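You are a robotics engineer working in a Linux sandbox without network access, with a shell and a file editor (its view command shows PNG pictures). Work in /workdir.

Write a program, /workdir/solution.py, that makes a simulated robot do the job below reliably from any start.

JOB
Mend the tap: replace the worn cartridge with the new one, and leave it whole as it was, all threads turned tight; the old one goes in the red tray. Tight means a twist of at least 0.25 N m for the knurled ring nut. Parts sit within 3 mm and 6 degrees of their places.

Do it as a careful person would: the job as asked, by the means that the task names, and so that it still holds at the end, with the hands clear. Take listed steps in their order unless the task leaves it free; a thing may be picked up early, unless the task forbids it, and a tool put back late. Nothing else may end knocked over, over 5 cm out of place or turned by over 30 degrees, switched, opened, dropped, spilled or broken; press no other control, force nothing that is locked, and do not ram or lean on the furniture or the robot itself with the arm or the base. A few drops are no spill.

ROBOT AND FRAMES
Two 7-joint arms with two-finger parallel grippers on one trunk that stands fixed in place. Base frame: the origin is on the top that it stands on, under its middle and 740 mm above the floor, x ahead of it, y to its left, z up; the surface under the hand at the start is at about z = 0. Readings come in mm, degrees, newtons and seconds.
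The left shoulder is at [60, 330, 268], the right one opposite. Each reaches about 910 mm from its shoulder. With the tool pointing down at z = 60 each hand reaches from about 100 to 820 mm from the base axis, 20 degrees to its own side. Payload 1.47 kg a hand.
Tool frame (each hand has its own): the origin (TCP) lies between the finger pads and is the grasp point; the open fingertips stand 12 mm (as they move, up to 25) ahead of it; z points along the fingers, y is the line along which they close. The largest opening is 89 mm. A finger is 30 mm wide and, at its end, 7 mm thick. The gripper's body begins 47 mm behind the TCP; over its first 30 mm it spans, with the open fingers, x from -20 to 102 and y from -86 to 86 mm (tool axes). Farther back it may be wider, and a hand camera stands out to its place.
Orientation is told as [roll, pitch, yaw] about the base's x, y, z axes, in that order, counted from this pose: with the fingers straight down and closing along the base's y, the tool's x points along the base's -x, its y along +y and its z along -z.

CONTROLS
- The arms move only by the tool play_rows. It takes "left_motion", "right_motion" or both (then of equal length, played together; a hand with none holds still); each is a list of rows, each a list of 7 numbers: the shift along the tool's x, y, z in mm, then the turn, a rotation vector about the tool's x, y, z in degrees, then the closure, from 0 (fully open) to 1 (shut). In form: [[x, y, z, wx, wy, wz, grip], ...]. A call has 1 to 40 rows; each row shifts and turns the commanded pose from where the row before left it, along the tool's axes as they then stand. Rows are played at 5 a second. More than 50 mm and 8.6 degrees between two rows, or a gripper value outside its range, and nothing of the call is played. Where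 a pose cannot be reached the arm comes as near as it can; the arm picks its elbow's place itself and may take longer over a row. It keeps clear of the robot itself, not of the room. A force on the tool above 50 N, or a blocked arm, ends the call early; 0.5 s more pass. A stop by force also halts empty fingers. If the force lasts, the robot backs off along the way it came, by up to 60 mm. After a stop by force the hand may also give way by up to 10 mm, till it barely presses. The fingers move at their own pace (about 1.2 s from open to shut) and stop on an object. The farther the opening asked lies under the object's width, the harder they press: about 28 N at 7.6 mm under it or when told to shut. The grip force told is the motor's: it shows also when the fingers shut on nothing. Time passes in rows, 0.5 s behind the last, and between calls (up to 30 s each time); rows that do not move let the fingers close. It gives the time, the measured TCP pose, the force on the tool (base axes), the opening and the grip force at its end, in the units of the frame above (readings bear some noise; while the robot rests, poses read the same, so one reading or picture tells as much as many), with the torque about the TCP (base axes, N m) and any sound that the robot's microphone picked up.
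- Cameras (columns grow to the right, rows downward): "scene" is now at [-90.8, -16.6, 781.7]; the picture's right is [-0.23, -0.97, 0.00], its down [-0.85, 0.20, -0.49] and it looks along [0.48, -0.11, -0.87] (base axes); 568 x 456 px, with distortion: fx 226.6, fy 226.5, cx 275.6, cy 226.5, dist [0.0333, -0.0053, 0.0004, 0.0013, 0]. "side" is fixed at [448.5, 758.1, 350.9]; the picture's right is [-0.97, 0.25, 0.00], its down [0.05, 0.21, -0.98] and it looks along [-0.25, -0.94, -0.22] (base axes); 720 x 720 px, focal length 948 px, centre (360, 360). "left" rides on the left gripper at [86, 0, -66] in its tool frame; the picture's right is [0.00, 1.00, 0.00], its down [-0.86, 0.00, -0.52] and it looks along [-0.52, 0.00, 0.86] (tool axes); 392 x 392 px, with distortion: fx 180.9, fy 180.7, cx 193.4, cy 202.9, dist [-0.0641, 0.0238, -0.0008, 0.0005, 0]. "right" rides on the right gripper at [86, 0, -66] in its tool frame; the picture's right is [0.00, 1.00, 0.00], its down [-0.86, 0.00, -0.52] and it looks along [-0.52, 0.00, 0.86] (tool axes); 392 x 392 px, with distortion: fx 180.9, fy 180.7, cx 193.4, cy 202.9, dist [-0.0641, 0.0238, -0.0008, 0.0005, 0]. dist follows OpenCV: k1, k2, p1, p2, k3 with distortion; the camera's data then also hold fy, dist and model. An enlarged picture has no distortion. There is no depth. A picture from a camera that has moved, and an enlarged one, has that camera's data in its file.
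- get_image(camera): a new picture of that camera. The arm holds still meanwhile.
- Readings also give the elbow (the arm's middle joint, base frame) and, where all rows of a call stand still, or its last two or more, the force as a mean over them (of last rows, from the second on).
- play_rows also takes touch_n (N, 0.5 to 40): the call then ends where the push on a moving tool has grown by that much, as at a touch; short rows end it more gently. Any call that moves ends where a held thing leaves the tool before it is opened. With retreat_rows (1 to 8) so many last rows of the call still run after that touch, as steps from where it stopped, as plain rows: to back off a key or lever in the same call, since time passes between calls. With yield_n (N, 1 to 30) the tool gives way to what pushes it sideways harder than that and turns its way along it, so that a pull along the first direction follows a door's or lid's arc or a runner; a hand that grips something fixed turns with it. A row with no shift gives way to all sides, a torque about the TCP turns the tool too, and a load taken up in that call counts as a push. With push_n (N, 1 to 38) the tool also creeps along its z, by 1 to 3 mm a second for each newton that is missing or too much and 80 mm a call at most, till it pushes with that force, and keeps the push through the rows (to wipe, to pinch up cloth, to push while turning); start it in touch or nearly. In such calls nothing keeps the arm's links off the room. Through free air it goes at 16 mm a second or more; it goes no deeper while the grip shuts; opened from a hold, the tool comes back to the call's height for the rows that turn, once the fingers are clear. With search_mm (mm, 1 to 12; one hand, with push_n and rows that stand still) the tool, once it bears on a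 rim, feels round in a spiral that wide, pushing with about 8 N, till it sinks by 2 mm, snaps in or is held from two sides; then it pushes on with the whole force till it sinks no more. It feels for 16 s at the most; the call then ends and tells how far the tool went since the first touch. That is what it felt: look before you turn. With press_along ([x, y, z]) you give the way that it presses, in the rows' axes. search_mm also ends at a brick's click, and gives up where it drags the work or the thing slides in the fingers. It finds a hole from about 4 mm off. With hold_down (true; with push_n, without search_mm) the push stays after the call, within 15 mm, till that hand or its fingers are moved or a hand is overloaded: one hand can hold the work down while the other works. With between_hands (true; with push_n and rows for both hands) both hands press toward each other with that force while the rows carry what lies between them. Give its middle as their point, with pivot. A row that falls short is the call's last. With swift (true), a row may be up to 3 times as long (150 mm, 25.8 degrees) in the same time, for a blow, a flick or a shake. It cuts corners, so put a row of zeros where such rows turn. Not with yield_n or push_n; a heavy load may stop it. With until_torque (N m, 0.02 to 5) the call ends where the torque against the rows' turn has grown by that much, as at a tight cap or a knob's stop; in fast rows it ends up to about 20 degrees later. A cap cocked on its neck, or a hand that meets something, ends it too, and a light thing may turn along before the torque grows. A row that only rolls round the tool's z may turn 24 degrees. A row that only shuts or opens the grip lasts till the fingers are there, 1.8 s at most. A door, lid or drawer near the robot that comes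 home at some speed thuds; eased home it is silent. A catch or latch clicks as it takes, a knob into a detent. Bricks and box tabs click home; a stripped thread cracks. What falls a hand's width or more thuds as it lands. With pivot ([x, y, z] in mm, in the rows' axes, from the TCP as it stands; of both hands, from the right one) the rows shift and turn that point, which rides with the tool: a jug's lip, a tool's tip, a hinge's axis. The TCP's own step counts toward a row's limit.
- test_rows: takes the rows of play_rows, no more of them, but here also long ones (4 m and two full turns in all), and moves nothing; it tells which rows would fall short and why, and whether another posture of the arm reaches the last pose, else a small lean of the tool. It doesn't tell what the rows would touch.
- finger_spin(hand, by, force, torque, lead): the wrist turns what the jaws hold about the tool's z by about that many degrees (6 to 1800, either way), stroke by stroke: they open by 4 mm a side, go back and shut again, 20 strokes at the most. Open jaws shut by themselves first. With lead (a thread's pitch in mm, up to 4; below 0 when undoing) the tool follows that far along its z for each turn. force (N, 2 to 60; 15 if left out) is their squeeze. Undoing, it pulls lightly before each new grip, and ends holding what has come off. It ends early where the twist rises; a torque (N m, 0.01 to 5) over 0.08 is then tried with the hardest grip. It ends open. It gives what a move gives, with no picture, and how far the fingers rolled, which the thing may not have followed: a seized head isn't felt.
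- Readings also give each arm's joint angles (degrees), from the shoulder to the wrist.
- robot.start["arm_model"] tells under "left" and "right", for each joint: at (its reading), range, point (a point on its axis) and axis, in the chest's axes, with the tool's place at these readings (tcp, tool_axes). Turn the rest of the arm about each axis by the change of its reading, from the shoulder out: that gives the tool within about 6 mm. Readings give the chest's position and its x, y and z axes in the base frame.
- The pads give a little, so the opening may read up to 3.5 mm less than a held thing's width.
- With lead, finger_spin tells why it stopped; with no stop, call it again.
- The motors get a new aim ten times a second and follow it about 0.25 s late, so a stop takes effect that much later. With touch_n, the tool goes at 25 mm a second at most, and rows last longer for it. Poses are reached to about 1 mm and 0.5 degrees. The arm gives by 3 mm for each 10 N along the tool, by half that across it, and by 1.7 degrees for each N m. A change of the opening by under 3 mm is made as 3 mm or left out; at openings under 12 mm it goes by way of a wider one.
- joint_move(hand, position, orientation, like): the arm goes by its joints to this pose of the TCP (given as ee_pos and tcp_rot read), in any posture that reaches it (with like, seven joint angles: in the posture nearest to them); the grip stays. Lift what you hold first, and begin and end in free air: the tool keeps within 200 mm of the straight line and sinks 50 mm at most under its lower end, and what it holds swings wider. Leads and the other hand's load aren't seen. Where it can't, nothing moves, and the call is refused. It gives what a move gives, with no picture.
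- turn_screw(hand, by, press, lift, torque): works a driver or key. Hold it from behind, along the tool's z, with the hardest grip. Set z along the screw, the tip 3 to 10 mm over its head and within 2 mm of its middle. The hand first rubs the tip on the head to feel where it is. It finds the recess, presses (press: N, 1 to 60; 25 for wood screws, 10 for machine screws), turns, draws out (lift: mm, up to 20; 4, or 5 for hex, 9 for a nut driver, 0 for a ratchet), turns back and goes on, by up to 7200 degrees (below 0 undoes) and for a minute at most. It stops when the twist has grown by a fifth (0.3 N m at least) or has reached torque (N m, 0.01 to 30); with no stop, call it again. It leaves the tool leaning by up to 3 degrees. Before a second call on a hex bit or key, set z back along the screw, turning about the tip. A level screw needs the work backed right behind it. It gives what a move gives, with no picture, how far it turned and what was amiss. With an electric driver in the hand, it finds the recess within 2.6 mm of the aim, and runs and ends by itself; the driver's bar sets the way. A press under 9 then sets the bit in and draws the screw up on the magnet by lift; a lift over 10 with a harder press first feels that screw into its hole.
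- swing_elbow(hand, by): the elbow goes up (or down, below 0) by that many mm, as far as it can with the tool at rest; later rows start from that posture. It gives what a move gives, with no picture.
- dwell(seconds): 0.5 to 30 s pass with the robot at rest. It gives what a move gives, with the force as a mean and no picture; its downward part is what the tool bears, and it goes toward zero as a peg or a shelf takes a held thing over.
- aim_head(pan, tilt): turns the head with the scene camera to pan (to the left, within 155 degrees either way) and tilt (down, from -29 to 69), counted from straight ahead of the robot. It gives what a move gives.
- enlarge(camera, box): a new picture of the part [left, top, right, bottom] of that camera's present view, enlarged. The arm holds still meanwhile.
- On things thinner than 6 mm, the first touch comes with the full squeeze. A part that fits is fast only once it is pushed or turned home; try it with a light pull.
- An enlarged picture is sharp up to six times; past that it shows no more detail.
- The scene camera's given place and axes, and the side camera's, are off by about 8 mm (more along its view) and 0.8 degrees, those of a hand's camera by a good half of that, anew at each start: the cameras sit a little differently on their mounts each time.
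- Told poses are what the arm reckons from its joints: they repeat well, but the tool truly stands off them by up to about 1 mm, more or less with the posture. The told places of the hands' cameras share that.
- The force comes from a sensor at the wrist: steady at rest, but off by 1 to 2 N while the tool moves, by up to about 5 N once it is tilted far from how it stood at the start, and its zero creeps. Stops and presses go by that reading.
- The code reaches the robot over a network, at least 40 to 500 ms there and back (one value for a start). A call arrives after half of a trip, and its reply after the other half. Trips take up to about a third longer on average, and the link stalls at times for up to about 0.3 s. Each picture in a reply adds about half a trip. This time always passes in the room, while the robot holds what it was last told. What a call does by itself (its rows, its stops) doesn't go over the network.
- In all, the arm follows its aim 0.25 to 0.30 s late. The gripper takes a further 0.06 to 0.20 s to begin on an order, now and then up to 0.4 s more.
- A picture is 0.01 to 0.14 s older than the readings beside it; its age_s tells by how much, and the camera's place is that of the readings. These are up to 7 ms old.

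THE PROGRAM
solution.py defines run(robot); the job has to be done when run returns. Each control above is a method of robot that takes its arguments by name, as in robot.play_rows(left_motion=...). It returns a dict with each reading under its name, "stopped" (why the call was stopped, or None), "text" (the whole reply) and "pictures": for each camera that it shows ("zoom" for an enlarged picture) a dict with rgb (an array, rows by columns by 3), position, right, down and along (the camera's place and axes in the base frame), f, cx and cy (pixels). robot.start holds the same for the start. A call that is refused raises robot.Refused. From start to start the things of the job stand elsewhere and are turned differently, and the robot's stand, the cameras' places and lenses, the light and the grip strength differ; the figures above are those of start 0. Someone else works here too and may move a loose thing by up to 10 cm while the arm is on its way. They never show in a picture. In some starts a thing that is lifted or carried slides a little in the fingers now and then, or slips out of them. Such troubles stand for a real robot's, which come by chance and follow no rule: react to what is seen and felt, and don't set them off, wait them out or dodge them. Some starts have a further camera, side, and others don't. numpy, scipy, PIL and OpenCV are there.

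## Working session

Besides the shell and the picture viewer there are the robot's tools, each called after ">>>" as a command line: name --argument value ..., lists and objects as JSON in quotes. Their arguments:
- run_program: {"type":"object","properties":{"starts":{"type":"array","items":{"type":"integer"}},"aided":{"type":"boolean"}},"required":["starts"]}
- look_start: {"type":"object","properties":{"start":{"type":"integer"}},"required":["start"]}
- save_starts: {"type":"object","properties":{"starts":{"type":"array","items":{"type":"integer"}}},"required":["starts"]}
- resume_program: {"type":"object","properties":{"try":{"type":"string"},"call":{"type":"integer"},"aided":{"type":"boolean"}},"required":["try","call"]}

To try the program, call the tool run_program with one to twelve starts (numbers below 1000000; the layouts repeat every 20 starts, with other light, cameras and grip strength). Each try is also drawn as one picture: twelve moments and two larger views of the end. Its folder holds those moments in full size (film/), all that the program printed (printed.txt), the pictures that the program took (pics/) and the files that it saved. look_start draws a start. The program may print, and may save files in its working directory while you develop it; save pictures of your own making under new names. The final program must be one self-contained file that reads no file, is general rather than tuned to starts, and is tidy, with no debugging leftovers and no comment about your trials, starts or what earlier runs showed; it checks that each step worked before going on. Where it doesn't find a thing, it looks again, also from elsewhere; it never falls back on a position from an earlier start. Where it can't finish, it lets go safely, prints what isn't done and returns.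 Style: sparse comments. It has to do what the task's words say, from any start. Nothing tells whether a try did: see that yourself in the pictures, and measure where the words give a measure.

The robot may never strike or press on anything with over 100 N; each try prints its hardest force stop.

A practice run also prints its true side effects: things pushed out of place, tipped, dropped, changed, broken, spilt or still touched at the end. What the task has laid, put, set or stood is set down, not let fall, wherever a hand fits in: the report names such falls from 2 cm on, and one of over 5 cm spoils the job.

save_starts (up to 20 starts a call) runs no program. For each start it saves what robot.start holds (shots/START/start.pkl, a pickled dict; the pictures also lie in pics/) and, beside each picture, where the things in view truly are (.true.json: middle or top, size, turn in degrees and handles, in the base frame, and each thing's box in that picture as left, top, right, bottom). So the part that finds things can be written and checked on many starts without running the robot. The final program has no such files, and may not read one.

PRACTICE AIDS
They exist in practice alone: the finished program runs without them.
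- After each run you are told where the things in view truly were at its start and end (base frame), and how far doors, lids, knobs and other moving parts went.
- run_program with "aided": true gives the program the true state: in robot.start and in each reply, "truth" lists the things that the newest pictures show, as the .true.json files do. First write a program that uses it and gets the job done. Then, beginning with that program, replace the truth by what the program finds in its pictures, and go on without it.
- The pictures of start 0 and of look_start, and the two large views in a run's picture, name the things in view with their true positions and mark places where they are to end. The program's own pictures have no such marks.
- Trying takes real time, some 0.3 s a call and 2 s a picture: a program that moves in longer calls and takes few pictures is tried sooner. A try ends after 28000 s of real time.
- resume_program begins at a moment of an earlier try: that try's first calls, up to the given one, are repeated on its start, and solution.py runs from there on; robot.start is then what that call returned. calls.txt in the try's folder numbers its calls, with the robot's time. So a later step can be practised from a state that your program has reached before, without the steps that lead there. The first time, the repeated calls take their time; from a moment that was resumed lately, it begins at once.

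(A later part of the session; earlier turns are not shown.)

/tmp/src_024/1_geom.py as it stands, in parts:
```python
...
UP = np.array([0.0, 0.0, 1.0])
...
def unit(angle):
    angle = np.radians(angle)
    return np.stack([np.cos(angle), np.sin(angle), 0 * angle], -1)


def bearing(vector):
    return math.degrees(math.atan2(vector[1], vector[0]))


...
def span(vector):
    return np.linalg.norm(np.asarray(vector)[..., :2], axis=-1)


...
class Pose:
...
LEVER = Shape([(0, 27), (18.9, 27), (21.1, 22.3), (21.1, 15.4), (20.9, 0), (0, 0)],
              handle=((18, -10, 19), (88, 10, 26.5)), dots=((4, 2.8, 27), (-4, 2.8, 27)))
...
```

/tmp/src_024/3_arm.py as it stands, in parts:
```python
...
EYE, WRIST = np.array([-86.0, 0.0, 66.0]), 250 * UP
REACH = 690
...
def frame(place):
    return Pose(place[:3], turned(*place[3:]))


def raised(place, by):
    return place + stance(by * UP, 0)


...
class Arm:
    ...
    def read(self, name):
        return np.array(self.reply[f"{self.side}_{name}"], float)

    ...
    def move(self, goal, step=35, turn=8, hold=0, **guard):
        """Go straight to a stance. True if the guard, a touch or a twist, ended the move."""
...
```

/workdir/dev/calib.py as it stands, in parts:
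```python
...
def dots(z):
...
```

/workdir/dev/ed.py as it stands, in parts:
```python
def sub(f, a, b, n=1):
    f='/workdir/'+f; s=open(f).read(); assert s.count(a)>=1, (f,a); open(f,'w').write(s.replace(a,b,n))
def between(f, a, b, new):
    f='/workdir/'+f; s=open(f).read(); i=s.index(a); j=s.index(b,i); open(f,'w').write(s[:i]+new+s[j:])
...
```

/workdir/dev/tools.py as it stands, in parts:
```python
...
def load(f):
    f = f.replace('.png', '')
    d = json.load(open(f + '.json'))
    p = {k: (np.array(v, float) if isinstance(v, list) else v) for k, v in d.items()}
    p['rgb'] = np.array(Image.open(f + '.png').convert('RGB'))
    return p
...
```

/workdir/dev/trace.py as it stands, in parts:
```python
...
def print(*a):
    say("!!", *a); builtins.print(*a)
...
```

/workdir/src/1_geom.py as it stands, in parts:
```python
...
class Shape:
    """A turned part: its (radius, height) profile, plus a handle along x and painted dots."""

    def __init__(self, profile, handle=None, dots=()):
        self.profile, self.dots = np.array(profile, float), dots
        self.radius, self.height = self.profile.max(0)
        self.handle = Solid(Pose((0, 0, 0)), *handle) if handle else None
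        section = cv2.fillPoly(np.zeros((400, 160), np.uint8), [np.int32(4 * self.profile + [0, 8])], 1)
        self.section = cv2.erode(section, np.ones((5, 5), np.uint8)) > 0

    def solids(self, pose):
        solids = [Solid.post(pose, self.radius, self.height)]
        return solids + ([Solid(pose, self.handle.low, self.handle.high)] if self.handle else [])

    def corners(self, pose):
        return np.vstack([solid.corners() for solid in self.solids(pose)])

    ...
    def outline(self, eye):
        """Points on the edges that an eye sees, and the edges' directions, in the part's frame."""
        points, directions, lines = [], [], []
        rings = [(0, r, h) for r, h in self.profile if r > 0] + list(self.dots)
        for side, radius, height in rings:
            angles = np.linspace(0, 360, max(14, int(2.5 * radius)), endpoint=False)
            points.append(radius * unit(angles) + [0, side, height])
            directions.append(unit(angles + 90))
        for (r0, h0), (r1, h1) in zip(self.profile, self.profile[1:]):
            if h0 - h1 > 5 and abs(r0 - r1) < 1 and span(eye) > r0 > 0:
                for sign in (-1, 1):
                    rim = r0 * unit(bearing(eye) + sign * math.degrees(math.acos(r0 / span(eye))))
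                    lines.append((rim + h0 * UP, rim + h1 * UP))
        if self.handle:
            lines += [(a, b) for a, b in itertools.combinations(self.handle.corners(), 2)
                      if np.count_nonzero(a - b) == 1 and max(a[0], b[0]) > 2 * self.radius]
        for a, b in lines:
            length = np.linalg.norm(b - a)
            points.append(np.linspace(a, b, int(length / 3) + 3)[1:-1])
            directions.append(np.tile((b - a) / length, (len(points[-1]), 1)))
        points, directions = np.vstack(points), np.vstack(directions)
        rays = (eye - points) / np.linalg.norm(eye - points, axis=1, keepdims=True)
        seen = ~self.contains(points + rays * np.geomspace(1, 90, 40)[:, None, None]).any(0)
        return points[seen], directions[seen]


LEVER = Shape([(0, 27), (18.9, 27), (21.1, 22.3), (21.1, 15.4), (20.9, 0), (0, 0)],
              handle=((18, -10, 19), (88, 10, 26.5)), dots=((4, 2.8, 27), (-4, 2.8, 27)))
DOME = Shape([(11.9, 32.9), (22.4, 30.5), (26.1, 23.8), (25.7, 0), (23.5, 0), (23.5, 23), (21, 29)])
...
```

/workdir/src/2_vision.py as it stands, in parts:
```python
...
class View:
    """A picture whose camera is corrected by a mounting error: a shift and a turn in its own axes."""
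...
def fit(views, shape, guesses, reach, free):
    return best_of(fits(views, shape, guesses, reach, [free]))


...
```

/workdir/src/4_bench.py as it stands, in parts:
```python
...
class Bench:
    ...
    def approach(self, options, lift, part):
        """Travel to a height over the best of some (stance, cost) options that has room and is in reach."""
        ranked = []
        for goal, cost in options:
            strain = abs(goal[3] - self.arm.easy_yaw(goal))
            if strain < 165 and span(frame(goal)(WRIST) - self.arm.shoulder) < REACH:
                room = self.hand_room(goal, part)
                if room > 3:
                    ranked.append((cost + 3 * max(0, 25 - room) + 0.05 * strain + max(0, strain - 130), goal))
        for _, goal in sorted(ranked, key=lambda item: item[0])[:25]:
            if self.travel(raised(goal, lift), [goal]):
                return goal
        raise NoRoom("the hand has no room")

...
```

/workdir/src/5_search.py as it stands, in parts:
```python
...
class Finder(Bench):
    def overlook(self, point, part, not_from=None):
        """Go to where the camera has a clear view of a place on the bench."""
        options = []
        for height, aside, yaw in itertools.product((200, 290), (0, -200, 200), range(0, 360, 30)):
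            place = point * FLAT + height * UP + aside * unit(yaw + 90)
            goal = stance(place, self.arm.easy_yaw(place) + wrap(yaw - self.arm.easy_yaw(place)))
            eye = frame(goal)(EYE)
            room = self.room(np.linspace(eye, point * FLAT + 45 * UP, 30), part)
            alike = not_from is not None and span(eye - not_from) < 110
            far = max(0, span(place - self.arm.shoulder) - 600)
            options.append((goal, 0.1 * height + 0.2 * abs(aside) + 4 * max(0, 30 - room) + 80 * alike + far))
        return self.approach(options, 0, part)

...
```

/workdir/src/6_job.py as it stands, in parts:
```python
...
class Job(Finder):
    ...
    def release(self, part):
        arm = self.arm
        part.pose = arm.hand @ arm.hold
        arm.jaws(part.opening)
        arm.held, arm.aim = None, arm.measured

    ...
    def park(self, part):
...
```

```bash
cd /workdir && cat src/6_job.py
```

```text
# The job

LEAD, THREAD, STROKE, TIGHT = 1.5, 4, 160, 0.38
MEETING = np.array([290.0, 10.0, 330.0])


class Job(Finder):

    def grips(self, part):
        """Stances that take a standing part from above, each with a cost."""
        centre, options = part.pose(part.grip * UP), []
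        if part is self.lever:
            return [(stance(centre, yaw), abs(wrap(yaw - part.pose.heading)) / 6) for yaw in yaws(part.pose.heading, 180)]
        for yaw in yaws(part.pose.heading):
            goal, cost = stance(centre, yaw), 0
            if not self.on_tap(centre) and self.room(np.linspace(frame(goal)(EYE + 60 * UP), centre, 30), part) < 10:
                cost += 40
            if part is self.new:
                facing = (part.pose.heading - yaw) % 360
                strain = abs(wrap(self.tap.heading - facing - self.arm.easy_yaw(self.tap.origin)))
                cost += 0.3 * abs(facing - part.facing) + 100 * (strain > 155)
            options.append((goal, cost))
        return options

    def awkward_grips(self, part):
        """Stances that take a part which has fallen over or stands in a tight place, each with a cost."""
        pose, axis, half = part.pose, part.pose.axes[:, 2], part.shape.height / 2
        standing, lying = pose.tilt < 45, 45 <= pose.tilt < 135
        if part is self.lever:
            points, choices = pose([(x, 0, 23) for x in (62, 75, 45, 0)[:3 + standing]]), yaws(pose.heading, 180)
        else:
            points = pose(np.outer([part.grip] if standing else [min(15, half), half], UP))
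            choices = yaws(bearing(axis), 180 if lying else 15)
        points[:, 2] = np.maximum(points[:, 2] + 8 * (not standing), self.floor(points) + FINGERTIPS + 2)
        goals = [(stance(point + 0.15 * abs(pitch) * UP, yaw, pitch), 10 * rank + abs(pitch))
                 for rank, point in enumerate(points) for yaw in choices for pitch in (0, 22, -22)]
        return [(goal, cost + 100 * (lying and not self.meetings(part, frame(goal).inverse() @ pose)))
                for goal, cost in goals]

    def placing(self, foot, yaw):
        """The stance that brings the held part down on a point, lying or standing as it was taken."""
        axis = self.arm.hold.axes[:, 0 if self.arm.held is self.lever else 2]
        pitch = (45 - math.degrees(math.atan2(axis[0], axis[2]))) % 90 - 45
        pose, shape = frame(stance((0, 0, 0), yaw, pitch)) @ self.arm.hold, self.arm.held.shape
        return stance(foot - shape.middle(pose) * FLAT - shape.corners(pose)[:, 2].min() * UP, yaw, pitch)

    def grasp(self, part, grips):
        arm = self.arm
        arm.opening = part.opening
        for _ in range(3):
            expected = part.pose
            goal = self.approach(grips(part), 60, part)
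            if self.on_tap(expected.origin):
                break
            self.confirm(part, 20)
            goal = carried(goal, expected, part.pose)
            if span(part.pose.origin - expected.origin) < 6:
                break
        arm.reach(raised(goal, 60))
        if arm.move(goal, step=15, touch_n=6):
            raise Mishap("the hand met something")
        arm.reach(goal)
        zero = arm.force
        arm.jaws(0)
        arm.held, arm.hold = part, arm.hand.inverse() @ part.pose
        return zero

    def confirm(self, part, reach):
        pose = self.sight(part, part.pose, (reach, reach, 0))
        if not pose:
            raise Mishap("it is not where it was")
        if self.arm is self.left:
            part.pose = pose

    def check_width(self, part):
        if abs(self.arm.width - part.width) > 3:
            raise Mishap("it is not held as it should be")

    def inspect(self, part):
        """Measure where the part sits in the hand."""
        self.check_width(part)
        hand = self.arm.hand
        guess = hand @ self.arm.hold
        view = self.arm.zoom(guess(0.55 * part.shape.height * UP), 48)
        pose = self.sight(part, guess, (4.5, 4.5, 7.5), "xyz", view)
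        if pose and abs(pose.origin[2] - guess.origin[2]) < 2.5:
            pose = self.sight(part, guess, (4.5, 4.5, 0), "xy", view)
        if not pose:
            raise Mishap("it does not sit right in the hand")
        self.arm.hold = hand.inverse() @ pose
        if part is self.new and abs(wrap(self.arm.hold.heading - 180)) < 45:
            self.arm.hold = hand.inverse() @ (find_lug(view, pose) or pose)

    def clear_of_tap(self, part):
        """How far the part is lifted from its seat to be free of the tap."""
        return (117 if part.shape is CARTRIDGE else 160) + 14 - part.seat

    def find_lug(self, part):
        for height in (170, 300, 240):
            options = [(stance(part.pose.origin - turned(yaw) @ EYE * FLAT + height * UP, yaw), 0) for yaw in yaws()]
            self.approach(options, 0, part)
            self.confirm(part, 25)
            pose = find_lug(self.arm.zoom(part.pose(40 * UP), 30), part.pose)
            if pose:
                part.pose = pose
                return
        raise Mishap("its lug was not seen")

    def take(self, part):
        arm, on_tap = self.arm, self.on_tap(part.pose.origin)
        if part is self.new and not on_tap:
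            self.find_lug(part)
        zero = self.grasp(part, self.grips)
        self.check_width(part)
        if on_tap and part is self.nut:
            self.unscrew()
        elif on_tap:
            arm.bear(arm.position[2] + 8, 40, zero)
        height = part.seat + self.clear_of_tap(part) if on_tap else 40
        arm.move(raised(arm.aim, height - arm.hold.origin[2] - arm.aim[2]), step=7)
        self.inspect(part)

    def regrip(self, foot, yaw):
        """Let the ring nut go, turn the hand and grip again. Returns the force on the empty hand."""
        arm, goal = self.arm, stance(self.tap((foot + self.nut.grip) * UP), yaw)
        arm.jaws(self.nut.width + 12)
        arm.reach(goal, turn=23)
        zero = arm.force
        arm.jaws(0)
        self.check_width(self.nut)
        arm.hold = Pose(-self.nut.grip * UP)
        return zero

    def unscrew(self):
        arm, easy, foot = self.arm, self.arm.easy_yaw(self.tap.origin), self.nut.pose.origin[2]
        for _ in range(14):
            zero = self.regrip(foot, easy - STROKE / 2)
            foot = min(foot + LEAD * STROKE / 360, self.nut.seat + 6)
            arm.move(self.placing(self.tap(foot * UP), easy + STROKE / 2))
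            height = arm.position[2]
            arm.move(raised(arm.aim, 2.5), hold=2)
            if arm.position[2] - height > 1.5 and (arm.force - zero)[2] > -2.2:
                return
            arm.move(raised(arm.aim, -2.5))
        raise Mishap("it does not come off its thread")

    def tighten(self):
        arm, easy, foot = self.arm, self.arm.easy_yaw(self.tap.origin), self.arm.position[2] + self.arm.hold.origin[2]
        for stroke in range(12):
            if stroke:
                self.regrip(foot, easy + STROKE / 2)
            foot = max(foot - LEAD * STROKE / 360, self.nut.seat)
            arm.move(raised(arm.aim, -1.5))
            if arm.move(self.placing(self.tap((foot - 1.5) * UP), easy - STROKE / 2), turn=6, until_torque=0.25):
                if self.snug():
                    return
        raise Mishap("it does not get tight")

    def snug(self):
        """Turn on a degree at a time until the mean twist is enough."""
        twists = []
        for _ in range(20):
            self.arm.move(self.arm.aim + stance((0, 0, 0), -1), hold=1)
            twists.append(self.arm.read("ft_torque")[2])
            self.arm.rest()
            twists.append(self.arm.read("ft_torque")[2])
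            if len(twists) >= 6 and np.mean(twists[-6:]) > TIGHT:
                return True
        return False

    def release(self, part):
        arm = self.arm
        part.pose = arm.hand @ arm.hold
        arm.jaws(part.opening)
        arm.held, arm.aim = None, arm.measured

    def set_down(self, part, goal):
        arm = self.arm
        arm.reach(raised(goal, 30), within=1, step=self.pace)
        if not arm.move(raised(goal, -8), step=2.5, touch_n=3) or arm.width < 3:
            raise Mishap("it did not touch down")
        self.release(part)
        middle = part.shape.middle(part.pose)
        part.pose = part.shape.laid(middle * FLAT + self.floor(middle) * UP, part.pose.axes)
        arm.move(raised(arm.aim, 60), step=20)

    def spots(self, part):
        """Free places on the table within easy reach, nearest to the tap first."""
        points = lattice(range(140, 600, 25), range(-250, 400, 25), [0])
        points = points[(span(points) > 190) & (span(points - self.left.shoulder) > 240)
                        & (span(points - self.right.shoulder) > 260)]
        for arm in (self.left, self.arm):
            points = points[span(points - arm.shoulder) < 640]
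        points = points[self.room(points[:, None] + np.outer(range(10, 90, 20), UP), part) > 55]
        return points[np.argsort(span(points - self.tap.origin))]

    def parking_cost(self, part, goal):
        """Low near the tap, with room round the part, and turned so that it is easy to take again."""
        pose, easy = frame(goal) @ self.arm.hold, self.left.easy_yaw(goal)
        cost = 0.2 * span(goal[:3] - self.tap.origin) + 3 * max(0, 40 - self.room(part.shape.corners(pose), part))
        if 45 < pose.tilt < 135 and part is not self.lever:
            return cost + 0.2 * abs(wrap(bearing(pose.axes[:, 2]) - easy))
        return cost + (0 if part.facing is None else 0.2 * abs(wrap(pose.heading - part.facing - easy)))

    def park(self, part):
        arm, spots = self.arm, self.spots(part)
        for _ in range(5):
            goals = [self.placing(spot, yaw) for spot in spots[:60] for yaw in arm.easy_yaw(spot) + around(150, 30)]
            goal = self.approach([(goal, self.parking_cost(part, goal)) for goal in goals], 90, part)
            ground = Pose(goal[:3] * FLAT, turned(goal[3]))(lattice(around(25, 5), around(45, 5), [0]))
            view = arm.look()
            rays = np.linspace(view.eye, ground, 60)
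            ground = ground[np.min([solid.gap(rays) for solid in part.shape.solids(arm.hand @ arm.hold)], (0, 1)) > 3]
            bare = view.colour("table") | (span(view.edges(2.5)) < 0.2)
            if view.sample(bare, ground[None]).mean() > 0.85:
                self.set_down(part, goal)
                return self.confirm(part, 10)
            spots = spots[span(spots - goal[:3]) > 60]
        raise NoRoom("there is no free place for it")

    def find_tray(self):
        region = Solid.post(self.tray @ Pose(-UP), 150, 50)
        plans = (Plan(views, 14, self.leaflet) for views in itertools.chain([[self.arm.look()]], self.sweep()))
        tray = next(filter(None, (plan.match(TRAY, range(0, 180, 10), region, 0.6) for plan in plans)), None)
        if not tray:
            raise GiveUp("the tray is gone")
        moved, self.tray = span(tray.origin - self.tray.origin), tray
        return moved

    def scrap(self, part):
        for _ in range(3):
            options = []
            for offset in lattice((-30, 0, 30), (-18, 0, 18), [TRAY_FLOOR]):
                spot = self.tray(offset)
                cost = span(offset) + max(0, 230 - span(spot * [1, -1, 1] - SHOULDER))
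                options += [(self.placing(spot, yaw), cost) for yaw in self.arm.easy_yaw(spot) + around(150, 30)]
            goal = self.approach(options, 110, part)
            if self.find_tray() < 10:
                self.set_down(part, goal)
                return self.confirm(part, 10)
        raise Mishap("the tray does not stay put")

    def mount(self, part):
        arm, seat, lift = self.arm, self.seat(part), self.clear_of_tap(part)
        if part.facing is not None:
            choices = yaws(seat.heading - arm.hold.heading, 360)
        else:
            choices = [self.arm.easy_yaw(seat.origin) + STROKE / 2] if part is self.nut else yaws()
        yaw = self.approach([(self.placing(seat.origin, yaw), 0) for yaw in choices], lift, part)[3]
        self.inspect(part)
        if part.facing is not None:
            yaw += wrap(seat.heading - arm.hold.heading - yaw)
        goal = self.placing(seat.origin, yaw)
        if part is self.nut:
            goal = raised(goal, THREAD)
        arm.reach(raised(goal, lift - 5), within=0.4)
        zero, arm.sounds = arm.force, ""
        arm.move(goal, step=3, touch_n=3)
        arm.bear(goal[2], {self.nut: 5, self.new: 28}.get(part, 16), zero)
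        if arm.position[2] > goal[2] + 6:
            arm.move(raised(goal, lift), step=7)
            raise Mishap("it does not go on")
        arm.relax()
        if part is self.nut:
            self.tighten()
        self.release(part)
        part.pose = seat
        if part is not self.nut:
            self.press(part)
        arm.move(raised(arm.aim, 205 - arm.aim[2]), step=20)
        self.check_seat(part)

    def press(self, part):
        """Press a part home with the fingertips."""
        arm = self.arm
        goal = stance(self.tap((part.seat + part.shape.height + FINGERTIPS) * UP), arm.aim[3])
        arm.reach(raised(goal, 12))
        arm.jaws(part.tips)
        zero = arm.force
        arm.move(raised(goal, -4), step=2, touch_n=3)
        if "snap" not in arm.sounds:
            arm.bear(goal[2] - 4, 24 if part is self.new else 40, zero)
        proud = arm.position[2] - goal[2]
        arm.move(raised(arm.measured, 10), step=10)
        arm.jaws(part.opening)
        if abs(proud) > 2 or (part is not self.new and "snap" not in arm.sounds):
            raise Mishap("it is not home")

    def check_seat(self, part):
        seat = self.seat(part)
        if part is self.new:
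            self.approach([(stance(self.tap(205 * UP), yaw), abs(wrap(yaw - seat.heading - 180))) for yaw in yaws()], 0, part)
        view = self.arm.zoom(seat(0.6 * part.shape.height * UP), 45)
        pose = self.sight(part, seat, (3, 3, 0), "xy", view)
        if pose and part is self.new:
            pose = find_lug(view, pose)
        if not pose or span(pose.origin - seat.origin) > 2.5 or abs(wrap(pose.heading - seat.heading)) > 4.5:
            raise Mishap("it does not sit right")

    def free_hand(self):
        """Let go of what is still held, where it rests or else on the table, and raise the hand."""
        arm, part = self.arm, self.arm.held
        arm.aim = arm.measured
        arm.rest(8)
        if part:
            pose = arm.hand @ arm.hold
            ground = part.seat if self.on_tap(pose.origin) else self.floor(pose.origin)
            if arm.width > 3 and part.shape.corners(pose)[:, 2].min() > ground + 8:
                self.park(part)
            else:
                self.release(part)
        arm.move(raised(arm.aim, max(0, 205 - arm.aim[2])), step=20)

    def free_hands(self):
        for arm in (self.arm, self.other):
            if arm is self.arm or arm.held:
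                self.use(arm)
                self.free_hand()
        self.stow(self.right)
        self.arm = self.left

    def meetings(self, part, hold):
        """Stances of both hands in which the other one takes a part so held from its top, best first."""
        pairs, side = [], self.other.sign
        for turn in range(0, 360, 180 if part is self.lever else 15):
            grip = Pose(part.grip * UP, turned(turn))
            taker = hold @ grip
            gap = min(Solid(BASE, *box).gap(taker(hull(part.opening))).min() for box in hand_boxes(part.width))
            for pitch in around(45, 15):
                take = stance(MEETING * [1, side, 1], 180 * side, pitch, 90 * side)
                giver = frame(take) @ taker.inverse()
                if gap > 3 and abs(giver.axes[2, 0]) < 0.82 and giver.tilt < 115:
                    roll, tilt, yaw = Rotation.from_matrix(giver.axes).as_euler("xyz", degrees=True)
                    easy = self.arm.easy_yaw(giver.origin)
                    cost = 10 * max(0, 15 - gap) + abs(pitch) + abs(tilt) + giver.tilt + 0.3 * abs(wrap(yaw - easy))
                    pairs.append((cost, stance(giver.origin, easy + wrap(yaw - easy), tilt, roll), take, grip))
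        return [pair[1:] for pair in sorted(pairs, key=lambda pair: pair[0])]

    def hand_over(self, part):
        """Pass a fallen part to the other hand, so that this one holds it from its top."""
        giver, taker = self.arm, self.other
        for give, take, grip in self.meetings(part, giver.hold)[:8]:
            if self.hand_room(backed(give, 40), part) > 20 and self.travel(give, [backed(give, 40)]):
                break
        else:
            raise NoRoom("it cannot be passed to the other hand")
        giver.reach(give)
        self.arm, taker.opening = taker, part.opening
        if not self.travel(backed(take, 90), [take]):
            raise NoRoom("the other hand cannot get at it")
        if not taker.move(take, step=10, touch_n=6):
            taker.reach(take)
            taker.jaws(0)
        if abs(taker.width - part.width) > 3:
            taker.jaws(part.opening)
            taker.move(backed(take, 90), step=15)
            raise Mishap("the other hand did not get it")
        taker.held, taker.hold, giver.held = part, grip.inverse(), None
        giver.jaws(giver.width + 20)
        giver.move(backed(give, 40), step=15)
        taker.move(backed(take, 90), step=15)
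        self.stow(giver)

    def is_handy(self, part):
        """Whether the part stands where the left hand can take it from above."""
        near = 200 < span(part.pose.origin - self.left.shoulder) < 650 or self.on_tap(part.pose.origin)
        return near and part.pose.tilt < 5 and max(self.hand_room(goal, part) for goal, _ in self.grips(part)) > 3

    def retrieve(self, part):
        """Pick up a part that is not handy; if it lies flat on its side or its top, turn it upright."""
        try:
            self.grasp(part, self.awkward_grips)
        except NoRoom:
            self.use(self.right)
            self.grasp(part, self.awkward_grips)
        if self.arm.width < 4:
            raise Mishap("the hand missed it")
        self.arm.move(raised(self.arm.aim, 40), step=7)
        if min(abs(part.pose.tilt - 90), 180 - part.pose.tilt) < 12 and self.meetings(part, self.arm.hold):
            self.hand_over(part)

    def recover(self, part):
        for _ in range(4):
            self.free_hands()
            self.search(part)
            if self.is_handy(part):
                return
            self.retrieve(part)
        raise Mishap("it does not stand")

    def transfer(self, part, finish):
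        for attempt in range(8):
            try:
                if attempt or not part.pose:
                    self.recover(part)
                self.take(part)
                return finish(part)
            except Mishap as trouble:
                print(f"{part.name}: {trouble}")
                if isinstance(trouble, NoRoom) and part is self.worn and self.is_scrapped():
                    return self.free_hands()
        raise GiveUp(f"the {part.name} could not be handled")

    def is_scrapped(self):
        part = self.worn
        return part.pose and part not in (self.left.held, self.right.held) and self.in_tray(part.pose(20 * UP))

    def check_scrap(self):
        part = self.worn
        self.overlook(part.pose.origin, part)
        self.find_tray()
        self.overlook(part.pose.origin, part)
        if not self.sight(part, part.pose, (10, 10, 0)):
            self.search(part)
        if not self.is_scrapped():
            part.pose = None
            self.transfer(part, self.scrap)

    def steps(self):
        return [("take the lever off", self.lever, self.park),
                ("take the dome off", self.dome, self.park),
                ("unscrew the ring nut", self.nut, self.park),
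                ("put the worn cartridge in the tray", self.worn, self.scrap),
                ("fit the new cartridge", self.new, self.mount),
                ("tighten the ring nut", self.nut, self.mount),
                ("snap the dome on", self.dome, self.mount),
                ("snap the lever on", self.lever, self.mount)]

    def withdraw(self):
        """Leave both hands empty and high over the bench."""
        if self.left.held or self.right.held:
            with contextlib.suppress(*self.troubles):
                self.free_hands()
        for self.arm in (self.left, self.right):
            arm = self.arm
            with contextlib.suppress(*self.troubles):
                arm.aim = arm.measured
                if arm.held:
                    arm.move(raised(arm.aim, -arm.aim[2]), step=5, touch_n=3)
                    self.release(arm.held)
                arm.move(raised(arm.aim, max(0, 300 - arm.aim[2])))


def run(robot):
    job = Job(robot)
    steps = job.steps()
    try:
        job.survey()
        while steps:
            job.transfer(*steps[0][1:])
            steps.pop(0)
        job.check_scrap()
    except job.troubles as trouble:
        undone = ", ".join(step[0] for step in steps) or "check that the worn cartridge is in the tray"
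        print(f"Stopped: {trouble}. Not done: {undone}.")
    job.withdraw()
```

```bash
cd /workdir && rm -rf /tmp/src_025 && cp -r src /tmp/src_025 && cat /tmp/k5.py && echo ---- && cat /tmp/k1.py && echo ---- && cat /tmp/k2.py && echo ---- && cat /tmp/k3.py && echo ---- && cat dev/trace.py && cat dev/drop.py && cat dev/ed.py
```

```text
exec(open('/workdir/dev/off.py').read())
S=[(n,[View(r['pic'],r['error'],r['green']) for r in R],Pose(*p)) for n,R,p in pickle.load(open('/tmp/lev.pkl','rb'))]
dots=((4, 2.8, 27), (-4, 2.8, 27))
P0=[(0, 27), (18.9, 27), (21.1, 22.3), (21.1, 15.4), (20.9, 0), (0, 0)]
P1=[(0, 27), (18.9, 27), (21.1, 22.3), (20.9, 0), (0, 0)]
P2=[(0, 27), (19.2, 27), (21, 0), (0, 0)]
H0=((18, -10, 19), (88, 10, 26.5)); H1=((18, -9.5, 20.2), (87, 9.5, 26)); H2=((18,-9.3,21),(87,9.3,26))
class Sm(Shape):
    def outline(self,eye):
        p,d=Shape.outline(self,eye); r=span(p); inner=(abs(r-21.1)<.01)&(abs(d[:,2])<.01)&(p[:,2]>1)
        ray=(eye-p)/np.linalg.norm(eye-p,axis=1,keepdims=True); facing=(ray*p*FLAT).sum(1)/np.maximum(r,1)
        keep=~inner|(facing<.45); return p[keep],d[keep]
V={'old':Shape(P0,H0,dots),'P1H1':Shape(P1,H1,dots),'SmH0':Sm(P0,H0,dots),'SmH1':Sm(P0,H1,dots),'SmH2':Sm(P0,H2,dots),'SmH1hole':Sm(P0,H1,dots+((0,5.5,0),))}
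for k,sh in V.items():
    a,b=[],[]
    for n,views,p in S:
        a.append(fit(views,sh,[p],(0,0,0),'xyc')[1])
    for n,views,p in S[:7]:
        b.append(fit(views,sh,[sh.laid(p.origin*FLAT,turned(p.heading,d,r)) for d,r in ((0,0),(0,180),(7,90))],(20,20,0),'xyc')[1])
    print(k,np.round(np.array(a)*100).astype(int),'rival',np.round(np.array(b)*100).astype(int),flush=True)
----
exec(open('/tmp/h1.py').read().split("L=pickle")[0])
import re,sys,os
NAMES = {"lever": "mixer lever", "dome": "chrome dome", "ring nut": "knurled ring nut", "worn cartridge": "worn cartridge", "new cartridge": "new cartridge"}
out=[]; jobs=[]
for run in sorted(glob.glob('/workdir/runs/02[2-5]_*')):
    if not os.path.exists(run+'/log.pkl'): continue
    L=pickle.load(open(run+'/log.pkl','rb'))
    pts=[(m[0],np.array(m[1].split(),float)) for m in re.findall(r'identify (.*?) at \[(.*?)\]',open(run+'/log.txt').read())]
    idx=[i for i,r in enumerate(L) if r['tag'].endswith('identify')]
    pairs=[]; k=0
    while k+1<len(idx):
        if idx[k+1]==idx[k]+1: pairs.append(idx[k]); k+=2
        else: k+=1
    if len(pairs)!=len(pts): print(run,'mismatch',len(pairs),len(pts)); continue
    done=[]
    for n,(i,(name,point)) in enumerate(zip(pairs,pts)):
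        if any(a==name and span(b-point)<18 for a,b in done): continue
        done.append((name,point))
        if len(done)%2!=int(sys.argv[1]): continue
        views=[View(r['pic'],r['error'],r['green']) for r in L[i:i+2]]
        j.tap=Pose(L[i]['tap'][0],turned(L[i]['tap'][1])); T=L[i+1]['T']; t=T.get('red tray')
        j.tray=Pose(np.array(t['centre'])*FLAT,turned(t['yaw']+90)) if t else Pose((900,900,0))
        part=[p for p in j.parts if p.name==name][0]
        R=fits(views,part.shape,j.resting(part.shape,point),(30,30,0),('xyc','xyzabc'))
        later=[L[k]['T'].get(NAMES[name]) for k in range(i+1,min(i+5,len(L)))]
        out.append(dict(run=run,i=i,name=name,point=point,R=[(p.origin,p.axes,s) for p,s in R],truth=later,tap=L[i]['tap'],tray=(j.tray.origin,j.tray.axes)))
    del L
    pickle.dump(out,open(f'/tmp/k1_{sys.argv[1]}.pkl','wb'))
print(len(out))
----
exec(open('/tmp/h1.py').read().split("L=pickle")[0])
D=sum([pickle.load(open(f'/tmp/k1_{k}.pkl','rb')) for k in (0,1)],[]); D.sort(key=lambda d:(d['run'],d['i']))
print(len(D),sorted({d['run'][-11:] for d in D if '025' in d['run']}))
def halo(views,shape,pose):
    corners=shape.corners(pose); mid=shape.middle(pose)
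    points=mid*FLAT+lattice(around(110,5),around(110,5),[0])
    low=corners[:,2].min(); floor=min((0,TRAY_FLOOR,BOARD_TOP),key=lambda f:abs(f-low)); col={0:'table',TRAY_FLOOR:'red',BOARD_TOP:'wood'}[floor]
    points=points+floor*UP
    gap=np.min([s.gap(points+np.array([5,12,20])[:,None,None]*UP) for s in shape.solids(pose)],(0,1))
    ring=points[(gap>8)&(gap<24)][None]
    m=[v.sample(v.colour(col),ring)[0] for v in views]; ins=[v.sample(np.ones(v.picture['rgb'].shape[:2]),ring)[0] for v in views]
    return np.max(m,0).mean(), np.sum(m)/max(np.sum(ins),1)
run=None
for d in D:
    if d['run']!=run: run=d['run']; L=pickle.load(open(run+'/log.pkl','rb'))
    views=[View(r['pic'],r['error'],r['green']) for r in L[d['i']:d['i']+2]]
    for v in views:
        import functools; v.colour=functools.lru_cache(v.colour)
    part=[p for p in j.parts if p.name==d['name']][0]; d['F']=[]
    for k,(o,a,s) in enumerate(d['R']):
        p=Pose(o,a); c=p((33.5,0,13.5)) if part is j.lever else part.shape.middle(p)
        err=min([np.linalg.norm(c-t['centre']) for t in d['truth'] if t]+[999])
        cs=part.shape.corners(p); j.tap=Pose(d['tap'][0],turned(d['tap'][1])); j.tray=Pose(d['tray'][0],d['tray'][1]@turned(90))
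        d['F'].append(dict(s=s,lean=k%2,err=err,low=cs[:,2].min(),sunk=(cs[:,2]-j.floor(cs)).min(),halo=halo(views,part.shape,p),tilt=p.tilt,c=c,room=j.room(cs,part)))
pickle.dump(D,open('/tmp/k2.pkl','wb'))
----
import pickle,numpy as np
D=pickle.load(open('/tmp/k2.pkl','rb'))
def rate(f): return (f['s']-0.06*f['lean'])*f['halo'][1]*(-5<f['sunk']<12)*(f['room']>-8)
for name in ('lever','dome','ring nut','worn cartridge','new cartridge'):
    T,F=[],[]
    for d in D:
        if d['name']!=name: continue
        f=max(d['F'],key=rate); has=min(x['err'] for x in d['F'])<6
        (T if f['err']<6 else F).append((round(rate(f),2),d['run'].split('/')[-1][1:].replace('_start','/'),d['i'],f"s{f['s']:.2f} h{f['halo'][1]:.2f} L{f['lean']} t{f['tilt']:.0f} e{f['err']:.0f}"+' MISSED'*int(has and f['err']>=6)))
    print(name,len(T),len(F))
    for x in sorted(T)[:6]: print('   T',*x)
    for x in sorted(F)[::-1][:9]: print('   F',*x)
    print('   missed',[x for x in F if 'MISS' in x[3]])
----


# ---- development tracing ----
import pickle, builtins, traceback, time, zlib
np.set_printoptions(precision=1, suppress=True, linewidth=200)
LOG, TRUTH, JOB, VERBOSE = [], {}, [], False
NAMES = {"lever": "mixer lever", "dome": "chrome dome", "ring nut": "knurled ring nut", "worn cartridge": "worn cartridge", "new cartridge": "new cartridge"}
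def say(*a):
    open("log.txt", "a").write(" ".join(map(str, a)) + "\n")
def print(*a):
    say("!!", *a); builtins.print(*a)
def true_pose(name):
    t = TRUTH.get(NAMES.get(name, name))
    if not t: return None
    off = {"lever": 33.5, "new cartridge": 1.5, "worn cartridge": 1.5}.get(name, 0)
    return Pose(np.array([*t["centre"][:2], t["foot_top_z"][0]]) - off * unit(t["yaw"] - 90), turned(t["yaw"] - 90))
def versus(name, pose):
    t = true_pose(name)
    if t is None or pose is None: return ""
    T = TRUTH[NAMES.get(name, name)]
    if T["tilt"] > 8: return f"TILTED {T['centre']} {T['tilt']} yaw {T['yaw']} z {T['foot_top_z']}"
    return f"err {pose.origin - t.origin}" + (f" {wrap(pose.heading - t.heading):.1f}deg" if name in ("lever", "new cartridge") else "") + (f" tilt {T['tilt']}" if T["tilt"] > 1 else "")
class Spy:
    def __init__(s, robot): s.robot, s.start, s.Refused, s.n = robot, robot.start, robot.Refused, 0; s.note(robot.start)
    def note(s, r):
        t = r.get("truth") or []
        if isinstance(t, dict): t = t.get("things", [])
        TRUTH.update({x["name"]: x for x in t})
    def __getattr__(s, name):
        def call(**kw):
            if HOOK: HOOK[0](s, name, kw)
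            r = getattr(s.robot, name)(**kw); s.n += 1
            if r.get("pictures"): s.note(r)
            extra = [l for l in r["text"].split("\n") if not l.startswith(("t:", "left_", "right_", "chest", "head", "every row", "left j", "right j"))]
            if VERBOSE and "right_elbow" in r and JOB and JOB[0].arm is JOB[0].right and name != "test_rows": say(f"   #{s.n} {name} R {r['right_ee_pos']} {r['right_tcp_rot']} elbow {r['right_elbow']} w {r['right_gripper_width']} F {r['right_contact_force']} Lq {r['left_joint angles']} Le {r['left_elbow']}")
            if STACK and STACK[-1] == "snug": TW.append(round(r["left_ft_torque"][2], 2))
            if name == "test_rows": extra = [l[:130] for l in extra]
            extra = [l for l in extra if not l.startswith(("stops so far", "hardest press")) and "joints allow" not in l and "asked" not in l and name != "swing_elbow" and name not in ("get_image", "enlarge")]
            if extra: say(f"   #{s.n} {name}", [e[:230] for e in extra])
            for p in (r.get("pictures") or {}).values():
                LOG.append({"tag": "/".join(STACK[-3:]), "n": s.n, "pic": p, "T": dict(TRUTH), "error": JOB[0].arm.error, "green": JOB[0].arm.green, "aim": JOB[0].arm.measured, "tap": JOB[0].tap and (JOB[0].tap.origin, JOB[0].tap.heading), "kind": name})
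            return r
        return call
STACK, HOOK, SCORES, TW = [], [], [], []
_fit = fit
def fit(*a, **k):
    r = _fit(*a, **k); SCORES.append(round(float(r[1]), 2)); return r
def state():
    a = JOB[0].arm
    return f"#{a.robot.n} t={a.reply['t']:.0f} at {a.side[0]} {a.measured} F={a.force} w={a.width}"
def traced(cls, name, after=None, quiet=False):
    inner = getattr(cls, name)
    def outer(self, *a, **k):
        part = next((x for x in a if isinstance(x, Part)), None)
        STACK.append(name + (":" + part.name.split()[0] if part and len(STACK) < 2 else "")); t0 = time.time(); del SCORES[:]
        try:
            r = inner(self, *a, **k)
            if not quiet: say("  " * (len(STACK) - 1) + name, part.name if part else "", after(self, r, part, a) if after else state(), f"[{time.time() - t0:.0f}s]" if time.time() - t0 > 15 else "")
            return r
        except Exception as e:
            if not getattr(e, "told", 0): say("  " * (len(STACK) - 1) + name, "RAISED", repr(e), state(), SCORES); e.told = 1
            raise
        finally: STACK.pop()
    setattr(cls, name, outer)
def flat_err(pose, name, shift=0):
    t = TRUTH.get(name)
    return None if not (pose and t) else (pose(np.array([shift, 0, 0])) - t["centre"])[:2]
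traced(Bench, "lay_out", lambda s, r, p, a: f"views {len(a[0])} tap {s.tap and (s.tap.origin, round(s.tap.heading))} {flat_err(s.tap, 'chrome dome')} tray {s.tray and s.tray.origin} {flat_err(s.tray, 'red tray')} leaflet {s.leaflet and s.leaflet.pose.origin} new {s.new.pose and s.new.pose.origin} {flat_err(s.new.pose, 'new cartridge')}")
traced(Bench, "calibrate", lambda s, r, p, a: f"error {s.arm.error} tap {s.tap.origin} {s.tap.heading:.1f} {flat_err(s.tap, 'chrome dome')}")
traced(Bench, "sight", lambda s, r, p, a: f"{SCORES} {r and r.origin} {r and round(r.heading, 1)} {versus(p.name, r)}")
traced(Bench, "approach", lambda s, r, p, a: f"{r} strain {r[3] - s.arm.easy_yaw(r):.0f} room {s.hand_room(r, p):.0f} q {s.arm.read('joint angles')}")
traced(Bench, "stow", lambda s, r, p, a: f"{a[0].side} {a[0].measured} q {a[0].read('joint angles')} left {s.left.measured} q {s.left.read('joint angles')} right {s.right.measured} q {s.right.read('joint angles')} w {s.right.width}")
traced(Arm, "bear", lambda s, r, p, a: f"to {a[0]:.1f} dF {s.force - a[2]} {state()}")
traced(Job, "inspect", lambda s, r, p, a: f"hold {s.arm.hold.origin} {s.arm.hold.heading:.1f} {versus(p.name, s.arm.hand @ s.arm.hold)}")
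traced(Job, "find_lug", lambda s, r, p, a: versus(p.name, p.pose))
traced(Job, "find_tray", lambda s, r, p, a: f"moved {r:.0f} {flat_err(s.tray, 'red tray')}")
traced(Job, "snug", lambda s, r, p, a: f"{r} T {TW} {state()}")
traced(Finder, "identify", lambda s, r, p, a: f"at {a[0]} {SCORES} -> {r[1]:.2f} " + (f"{(p.shape.middle(r[0]), round(r[0].tilt), round(bearing(r[0].axes[:, 2])))} {versus(p.name, r[0])}" if r[1] > 0.42 else ""))
traced(Finder, "left_on_tap", lambda s, r, p, a: f"{r} {SCORES} {r and p.pose.origin} {TRUTH.get(NAMES[p.name])}")
traced(Finder, "search", lambda s, r, p, a: f"{TRUTH.get(NAMES[p.name])}")
for n in ("transfer", "retrieve", "hand_over", "free_hands", "check_scrap", "grasp", "regrip", "release", "press", "check_seat", "recover", "survey"): traced(Job, n)
for n in ("take", "park", "scrap", "mount"): traced(Job, n, quiet=True)
_init = Job.__init__
def init(self, robot): JOB.append(self); _init(self, robot)
Job.__init__ = init
_run = run
def run(robot):
    try: _run(Spy(robot))
    except Exception: say("!!EXC", traceback.format_exc())
    finally: open("log.pkl", "wb").write(pickle.dumps(LOG))

# test: let a carried part go at a random moment, as a slip would
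RNG, DROP = [], {"left": None, "count": 0}
def dropper(spy, name, kw):
    if name != "play_rows" or not JOB: return
    if not RNG: RNG.append(np.random.default_rng(zlib.crc32(np.round(spy.start["left_ee_pos"], 1).tobytes()) + SEED))
    job = JOB[0]; arm = job.left; rng = RNG[0]
    if "left_motion" not in kw or not arm.held or any(s.split(":")[0] in ("unscrew", "tighten", "regrip", "bear", "recover", "snug") for s in STACK) or arm.opening > 0 or "until_torque" in kw:
        return
    rows = kw["left_motion"]
    if DROP.get("step") is not STEP[0]:
        DROP["step"] = STEP[0]; DROP["left"] = rng.uniform(5, 380) if rng.random() < CHANCE else None
    if DROP["left"] is None or max(abs(r[5]) for r in rows) > 7.5 and max(np.linalg.norm(r[:3]) for r in rows) < 1: return
    for k, row in enumerate(rows):
        DROP["left"] -= np.linalg.norm(row[:3]) * (np.linalg.norm(row[:3]) > 1.9)
        if DROP["left"] < 0:
            DROP["left"] = None; DROP["count"] += 1
            g = 1 - (arm.width + 9) / WIDEST
            r = spy.robot.play_rows(left_motion=rows[:k + 1] + [[0, 0, 0, 0, 0, 0, g], [0, 0, 0, 0, 0, 0, g], [0, 0, 0, 0, 0, 0, g], [0, 0, 0, 0, 0, 0, 1]], **{a: b for a, b in kw.items() if a != "left_motion"})
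            spy.n += 1; arm.reply = {**arm.reply, **r}; arm.aim = arm.measured
            say("#### DROP", arm.held.name, "/".join(STACK), state())
            raise Mishap("the held thing left the tool")
HOOK.append(dropper)
STEP, SEED, CHANCE = [None], 1, 0.4
_transfer = Job.transfer
def transfer(self, *a):
    STEP[0] = object(); return _transfer(self, *a)
Job.transfer = transfer
def sub(f, a, b, n=1):
    f='/workdir/'+f; s=open(f).read(); assert s.count(a)>=1, (f,a); open(f,'w').write(s.replace(a,b,n))
def between(f, a, b, new):
    f='/workdir/'+f; s=open(f).read(); i=s.index(a); j=s.index(b,i); open(f,'w').write(s[:i]+new+s[j:])
G,V,A,B,S,J,T='src/1_geom.py','src/2_vision.py','src/3_arm.py','src/4_bench.py','src/5_search.py','src/6_job.py','dev/trace.py'
```

```bash
cd /workdir && cat dev/off.py; cat /tmp/h1.py; cat lg; cat mk; ls /tmp/*.pkl; ls runs | tail -30; df -h /workdir /tmp
```

```text
import sys,glob,pickle,os,time
sys.path.insert(0,'/workdir/dev')
for f in sorted(glob.glob('/workdir/src/[12]_*.py')): exec(open(f).read())
np.set_printoptions(precision=1, suppress=True, linewidth=170)
from PIL import Image
SH={'mixer lever':LEVER,'chrome dome':DOME,'knurled ring nut':NUT,'worn cartridge':CARTRIDGE,'new cartridge':CARTRIDGE}
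def tpose(T,name):
    t=T[name]; off={"mixer lever": 33.5, "new cartridge": 1.5, "worn cartridge": 1.5}.get(name, 0)
    return Pose(np.array([*t['centre'][:2],t['foot_top_z'][0]])-off*unit(t['yaw']-90),turned(t['yaw']-90))
def green(L):
    v=View(L[1]['pic'],np.zeros(6),0); return np.median(v.tint()[:220].reshape(-1,2),0)
def draw(v,shape,pose,txt=''):
    im=cv2.resize(v.picture['rgb'],None,fx=1,fy=1).copy()
    for u in v.project(pose(shape.outline(pose.inverse()(v.eye))[0])): cv2.circle(im,tuple(np.int32(np.round(u))),1,(255,0,255),-1)
    cv2.putText(im,txt,(4,16),0,0.5,(255,255,0),1); return im
def sheet(ims,cols=5,size=392):
    ims=[cv2.resize(i,(size,size),interpolation=cv2.INTER_AREA) for i in ims]; cols=min(cols,len(ims)); ims+=[ims[0]*0]*(-len(ims)%cols)
    Image.fromarray(np.vstack([np.hstack(ims[i:i+cols]) for i in range(0,len(ims),cols)])).save('/tmp/a.png')
import glob,pickle
for f in sorted(glob.glob('/workdir/src/*.py')): exec(open(f).read())
np.set_printoptions(precision=1, suppress=True, linewidth=170)
class R:
    start=pickle.load(open('/workdir/shots/2/start.pkl','rb')); Refused=KeyError
j=Job(R()); j.tap=Pose((170,200,0),turned(180)); j.tray=Pose((174,-158,0),turned(0))
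L=pickle.load(open('/workdir/runs/024_start2/log.pkl','rb')); T=L[-1]['T']
for k,v in T.items(): print(k,v.get('centre'),v.get('yaw'))
j.tray=Pose((174,-158,0),turned(T['red tray']['yaw']))
p=j.worn; p.pose=CARTRIDGE.laid(np.array([117,-39.5,0]),turned(65,90))
j.new.pose=Pose((202,-14,0))
for arm in (j.left,j.right):
    j.arm=arm
    pose=p.pose
    for yaw in yaws(65,180):
        for pitch in (0,22,-22):
            g=stance(pose(15*UP)*FLAT+(27+.15*abs(pitch))*UP,yaw,pitch)
            if abs(yaw-arm.easy_yaw(g))<165: print(arm.side,g,round(yaw-arm.easy_yaw(g)),round(j.hand_room(g,p)),len(j.meetings(p,frame(g).inverse()@pose)))
#!/bin/sh
# lg run [from] [count]
grep -v "test_rows\|^  File\|^    [~^]\|play_rows R\|swing_elbow R" runs/$1/log.txt | cut -c1-${W:-210} | tail -n +${2:-13} | head -${3:-200}
#!/bin/sh
cd /workdir; cat src/*.py "$@" > solution.py; python3 -c "import ast;ast.parse(open('solution.py').read())"
/tmp/k1_0.pkl
/tmp/k1_1.pkl
/tmp/k2.pkl
/tmp/lev.pkl
020_start5
020_start6
020_start7
020_start8
020_start9
021_start0
021_start1
021_start12
022_start0
022_start1
022_start12
022_start8
023_start0
023_start1
023_start10
023_start8
024_start0
024_start1
024_start10
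024_start11
024_start2
024_start7
025_start10
025_start13
025_start14
025_start2
025_start3
025_start4
025_start5
025_start7
Filesystem      Size  Used Avail Use% Mounted on
/dev/vda        252G  4.5G   77G   6% /
/dev/vda        252G  4.5G   77G   6% /
```

```bash
cd /workdir && cat > /tmp/e1.py <<'EOF'
exec(open('/workdir/dev/ed.py').read())
sub(G,'''    """A turned part: its (radius, height) profile, plus a handle along x and painted dots."""

    def __init__(self, profile, handle=None, dots=()):
        self.profile, self.dots = np.array(profile, float), dots
''','''    """A turned part: its (radius, height) profile, plus a handle along x and painted dots.

    smooth: heights at which the profile bends without a crease, so that it shows only from the side.
    """

    def __init__(self, profile, handle=None, dots=(), smooth=()):
        self.profile, self.dots, self.smooth = np.array(profile, float), dots, smooth
''')
sub(G,'''            points.append(radius * unit(angles) + [0, side, height])
''','''            if height in self.smooth:
                ray = eye - height * UP
                angles = angles[unit(angles) @ ray - radius < 0.45 * np.linalg.norm(ray)]
            points.append(radius * unit(angles) + [0, side, height])
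''')
sub(G,'handle=((18, -10, 19), (88, 10, 26.5)), dots=((4, 2.8, 27), (-4, 2.8, 27)))','handle=((18, -9.5, 20.2), (87, 9.5, 26)), dots=((4, 2.8, 27), (-4, 2.8, 27)), smooth=(22.3, 15.4))')
between(J,'''        if part:
            pose = arm.hand @ arm.hold
            ground =''','''        arm.move(raised(arm.aim, max(0, 205''','''        if part and arm.width > 3 and not arm.move(raised(arm.aim, -8), step=2, touch_n=3):
            self.park(part)
        elif part:
            self.release(part)
''')
sub(B,'''            if strain < 165 and span(frame(goal)(WRIST) - self.arm.shoulder) < REACH:
''','''            wrist = frame(goal)(WRIST) - self.arm.shoulder
            if strain < 165 and span(wrist) < REACH and abs(bearing(wrist)) < 105:
''')
sub(S,'''            far = max(0, span(place - self.arm.shoulder) - 600)
            options.append((goal, 0.1 * height + 0.2 * abs(aside) + 4 * max(0, 30 - room) + 80 * alike + far))
''','''            awkward = max(0, abs(span(place - self.arm.shoulder) - 385) - 215)
            options.append((goal, 0.1 * height + 0.2 * abs(aside) + 4 * max(0, 30 - room) + 80 * alike + awkward))
''')
EOF
python3 /tmp/e1.py && cat > /tmp/k6.py <<'EOF'
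exec(open('/workdir/dev/off.py').read())
S=[(n,[View(r['pic'],r['error'],r['green']) for r in R],Pose(*p)) for n,R,p in pickle.load(open('/tmp/lev.pkl','rb'))]
print(np.round([fit(views,LEVER,[p],(0,0,0),'xyc')[1] for n,views,p in S],2).tolist())
EOF
python3 /tmp/k6.py
(python3 /tmp/k1.py 0 > /tmp/k1_0.txt 2>&1 & python3 /tmp/k1.py 1 > /tmp/k1_1.txt 2>&1 & ) ; sleep 1; echo started
```

```text
[0.66, 0.67, 0.62, 0.55, 0.59, 0.6, 0.59, 0.66, 0.69, 0.73, 0.74, 0.7, 0.72, 0.69]
started
```

```bash
cd /workdir && python3 - <<'EOF'
import pickle,numpy as np
D=pickle.load(open('/tmp/k2.pkl','rb'))
for label,w in (('halo',lambda f:f['halo'][1]),('half',lambda f:.5+.5*f['halo'][1]),('clip',lambda f:min(1,f['halo'][1]/.75)),('max',lambda f:f['halo'][0])):
  rate=lambda f:(f['s']-0.06*f['lean'])*w(f)*(-5<f['sunk']<12)*(f['room']>-8)
  print(label)
  for name in ('lever','dome','ring nut','worn cartridge','new cartridge'):
    T,F=[],[]
    for d in D:
        if d['name']!=name: continue
        f=max(d['F'],key=rate); (T if f['err']<6 else F).append(round(float(rate(f)),2))
    print('  ',name,'T',sorted(T)[:8],'F',sorted(F)[::-1][:6])
EOF
```

```text
halo
   lever T [0.32, 0.34, 0.36, 0.38, 0.39, 0.4, 0.63, 0.64] F [0.35, 0.33, 0.32, 0.29, 0.26, 0.26]
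   dome T [0.63, 0.64, 0.64, 0.65, 0.68, 0.7, 0.73, 0.73] F [0.65, 0.58, 0.55, 0.28, 0.25, 0.21]
   ring nut T [0.4, 0.6, 0.66, 0.77, 0.84, 0.89, 0.89, 0.91] F [0.8, 0.79, 0.75, 0.68, 0.67, 0.36]
   worn cartridge T [0.49] F [0.07]
   new cartridge T [0.22, 0.54, 0.54, 0.54, 0.57, 0.58, 0.59, 0.59] F [0.23, 0.2, 0.18, 0.18, 0.15, 0.13]
half
   lever T [0.32, 0.35, 0.36, 0.39, 0.41, 0.43, 0.65, 0.66] F [0.39, 0.37, 0.37, 0.36, 0.35, 0.34]
   dome T [0.66, 0.66, 0.67, 0.67, 0.68, 0.7, 0.73, 0.74] F [0.67, 0.66, 0.64, 0.34, 0.25, 0.24]
   ring nut T [0.59, 0.73, 0.79, 0.81, 0.88, 0.89, 0.9, 0.92] F [0.86, 0.8, 0.78, 0.76, 0.74, 0.45]
   worn cartridge T [0.49] F [0.11]
   new cartridge T [0.34, 0.55, 0.59, 0.59, 0.61, 0.62, 0.62, 0.64] F [0.24, 0.21, 0.21, 0.19, 0.19, 0.17]
clip
   lever T [0.32, 0.36, 0.37, 0.39, 0.43, 0.48, 0.66, 0.67] F [0.43, 0.42, 0.36, 0.35, 0.35, 0.34]
   dome T [0.68, 0.68, 0.69, 0.7, 0.7, 0.71, 0.74, 0.74] F [0.74, 0.73, 0.7, 0.38, 0.27, 0.26]
   ring nut T [0.54, 0.8, 0.85, 0.87, 0.89, 0.91, 0.92, 0.93] F [0.92, 0.84, 0.81, 0.81, 0.81, 0.43]
   worn cartridge T [0.49] F [0.1]
   new cartridge T [0.29, 0.57, 0.59, 0.6, 0.62, 0.69, 0.69, 0.71] F [0.25, 0.24, 0.22, 0.2, 0.2, 0.17]
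max
   lever T [0.32, 0.35, 0.36, 0.36, 0.39, 0.42, 0.56, 0.61] F [0.37, 0.34, 0.32, 0.29, 0.28, 0.27]
   dome T [0.65, 0.68, 0.68, 0.69, 0.69, 0.71, 0.74, 0.74] F [0.7, 0.64, 0.62, 0.32, 0.26, 0.22]
   ring nut T [0.48, 0.61, 0.68, 0.82, 0.89, 0.91, 0.92, 0.93] F [0.92, 0.81, 0.81, 0.75, 0.71, 0.4]
   worn cartridge T [0.49] F [0.07]
   new cartridge T [0.25, 0.57, 0.59, 0.59, 0.62, 0.68, 0.69, 0.69] F [0.24, 0.21, 0.2, 0.16, 0.16, 0.15]
```

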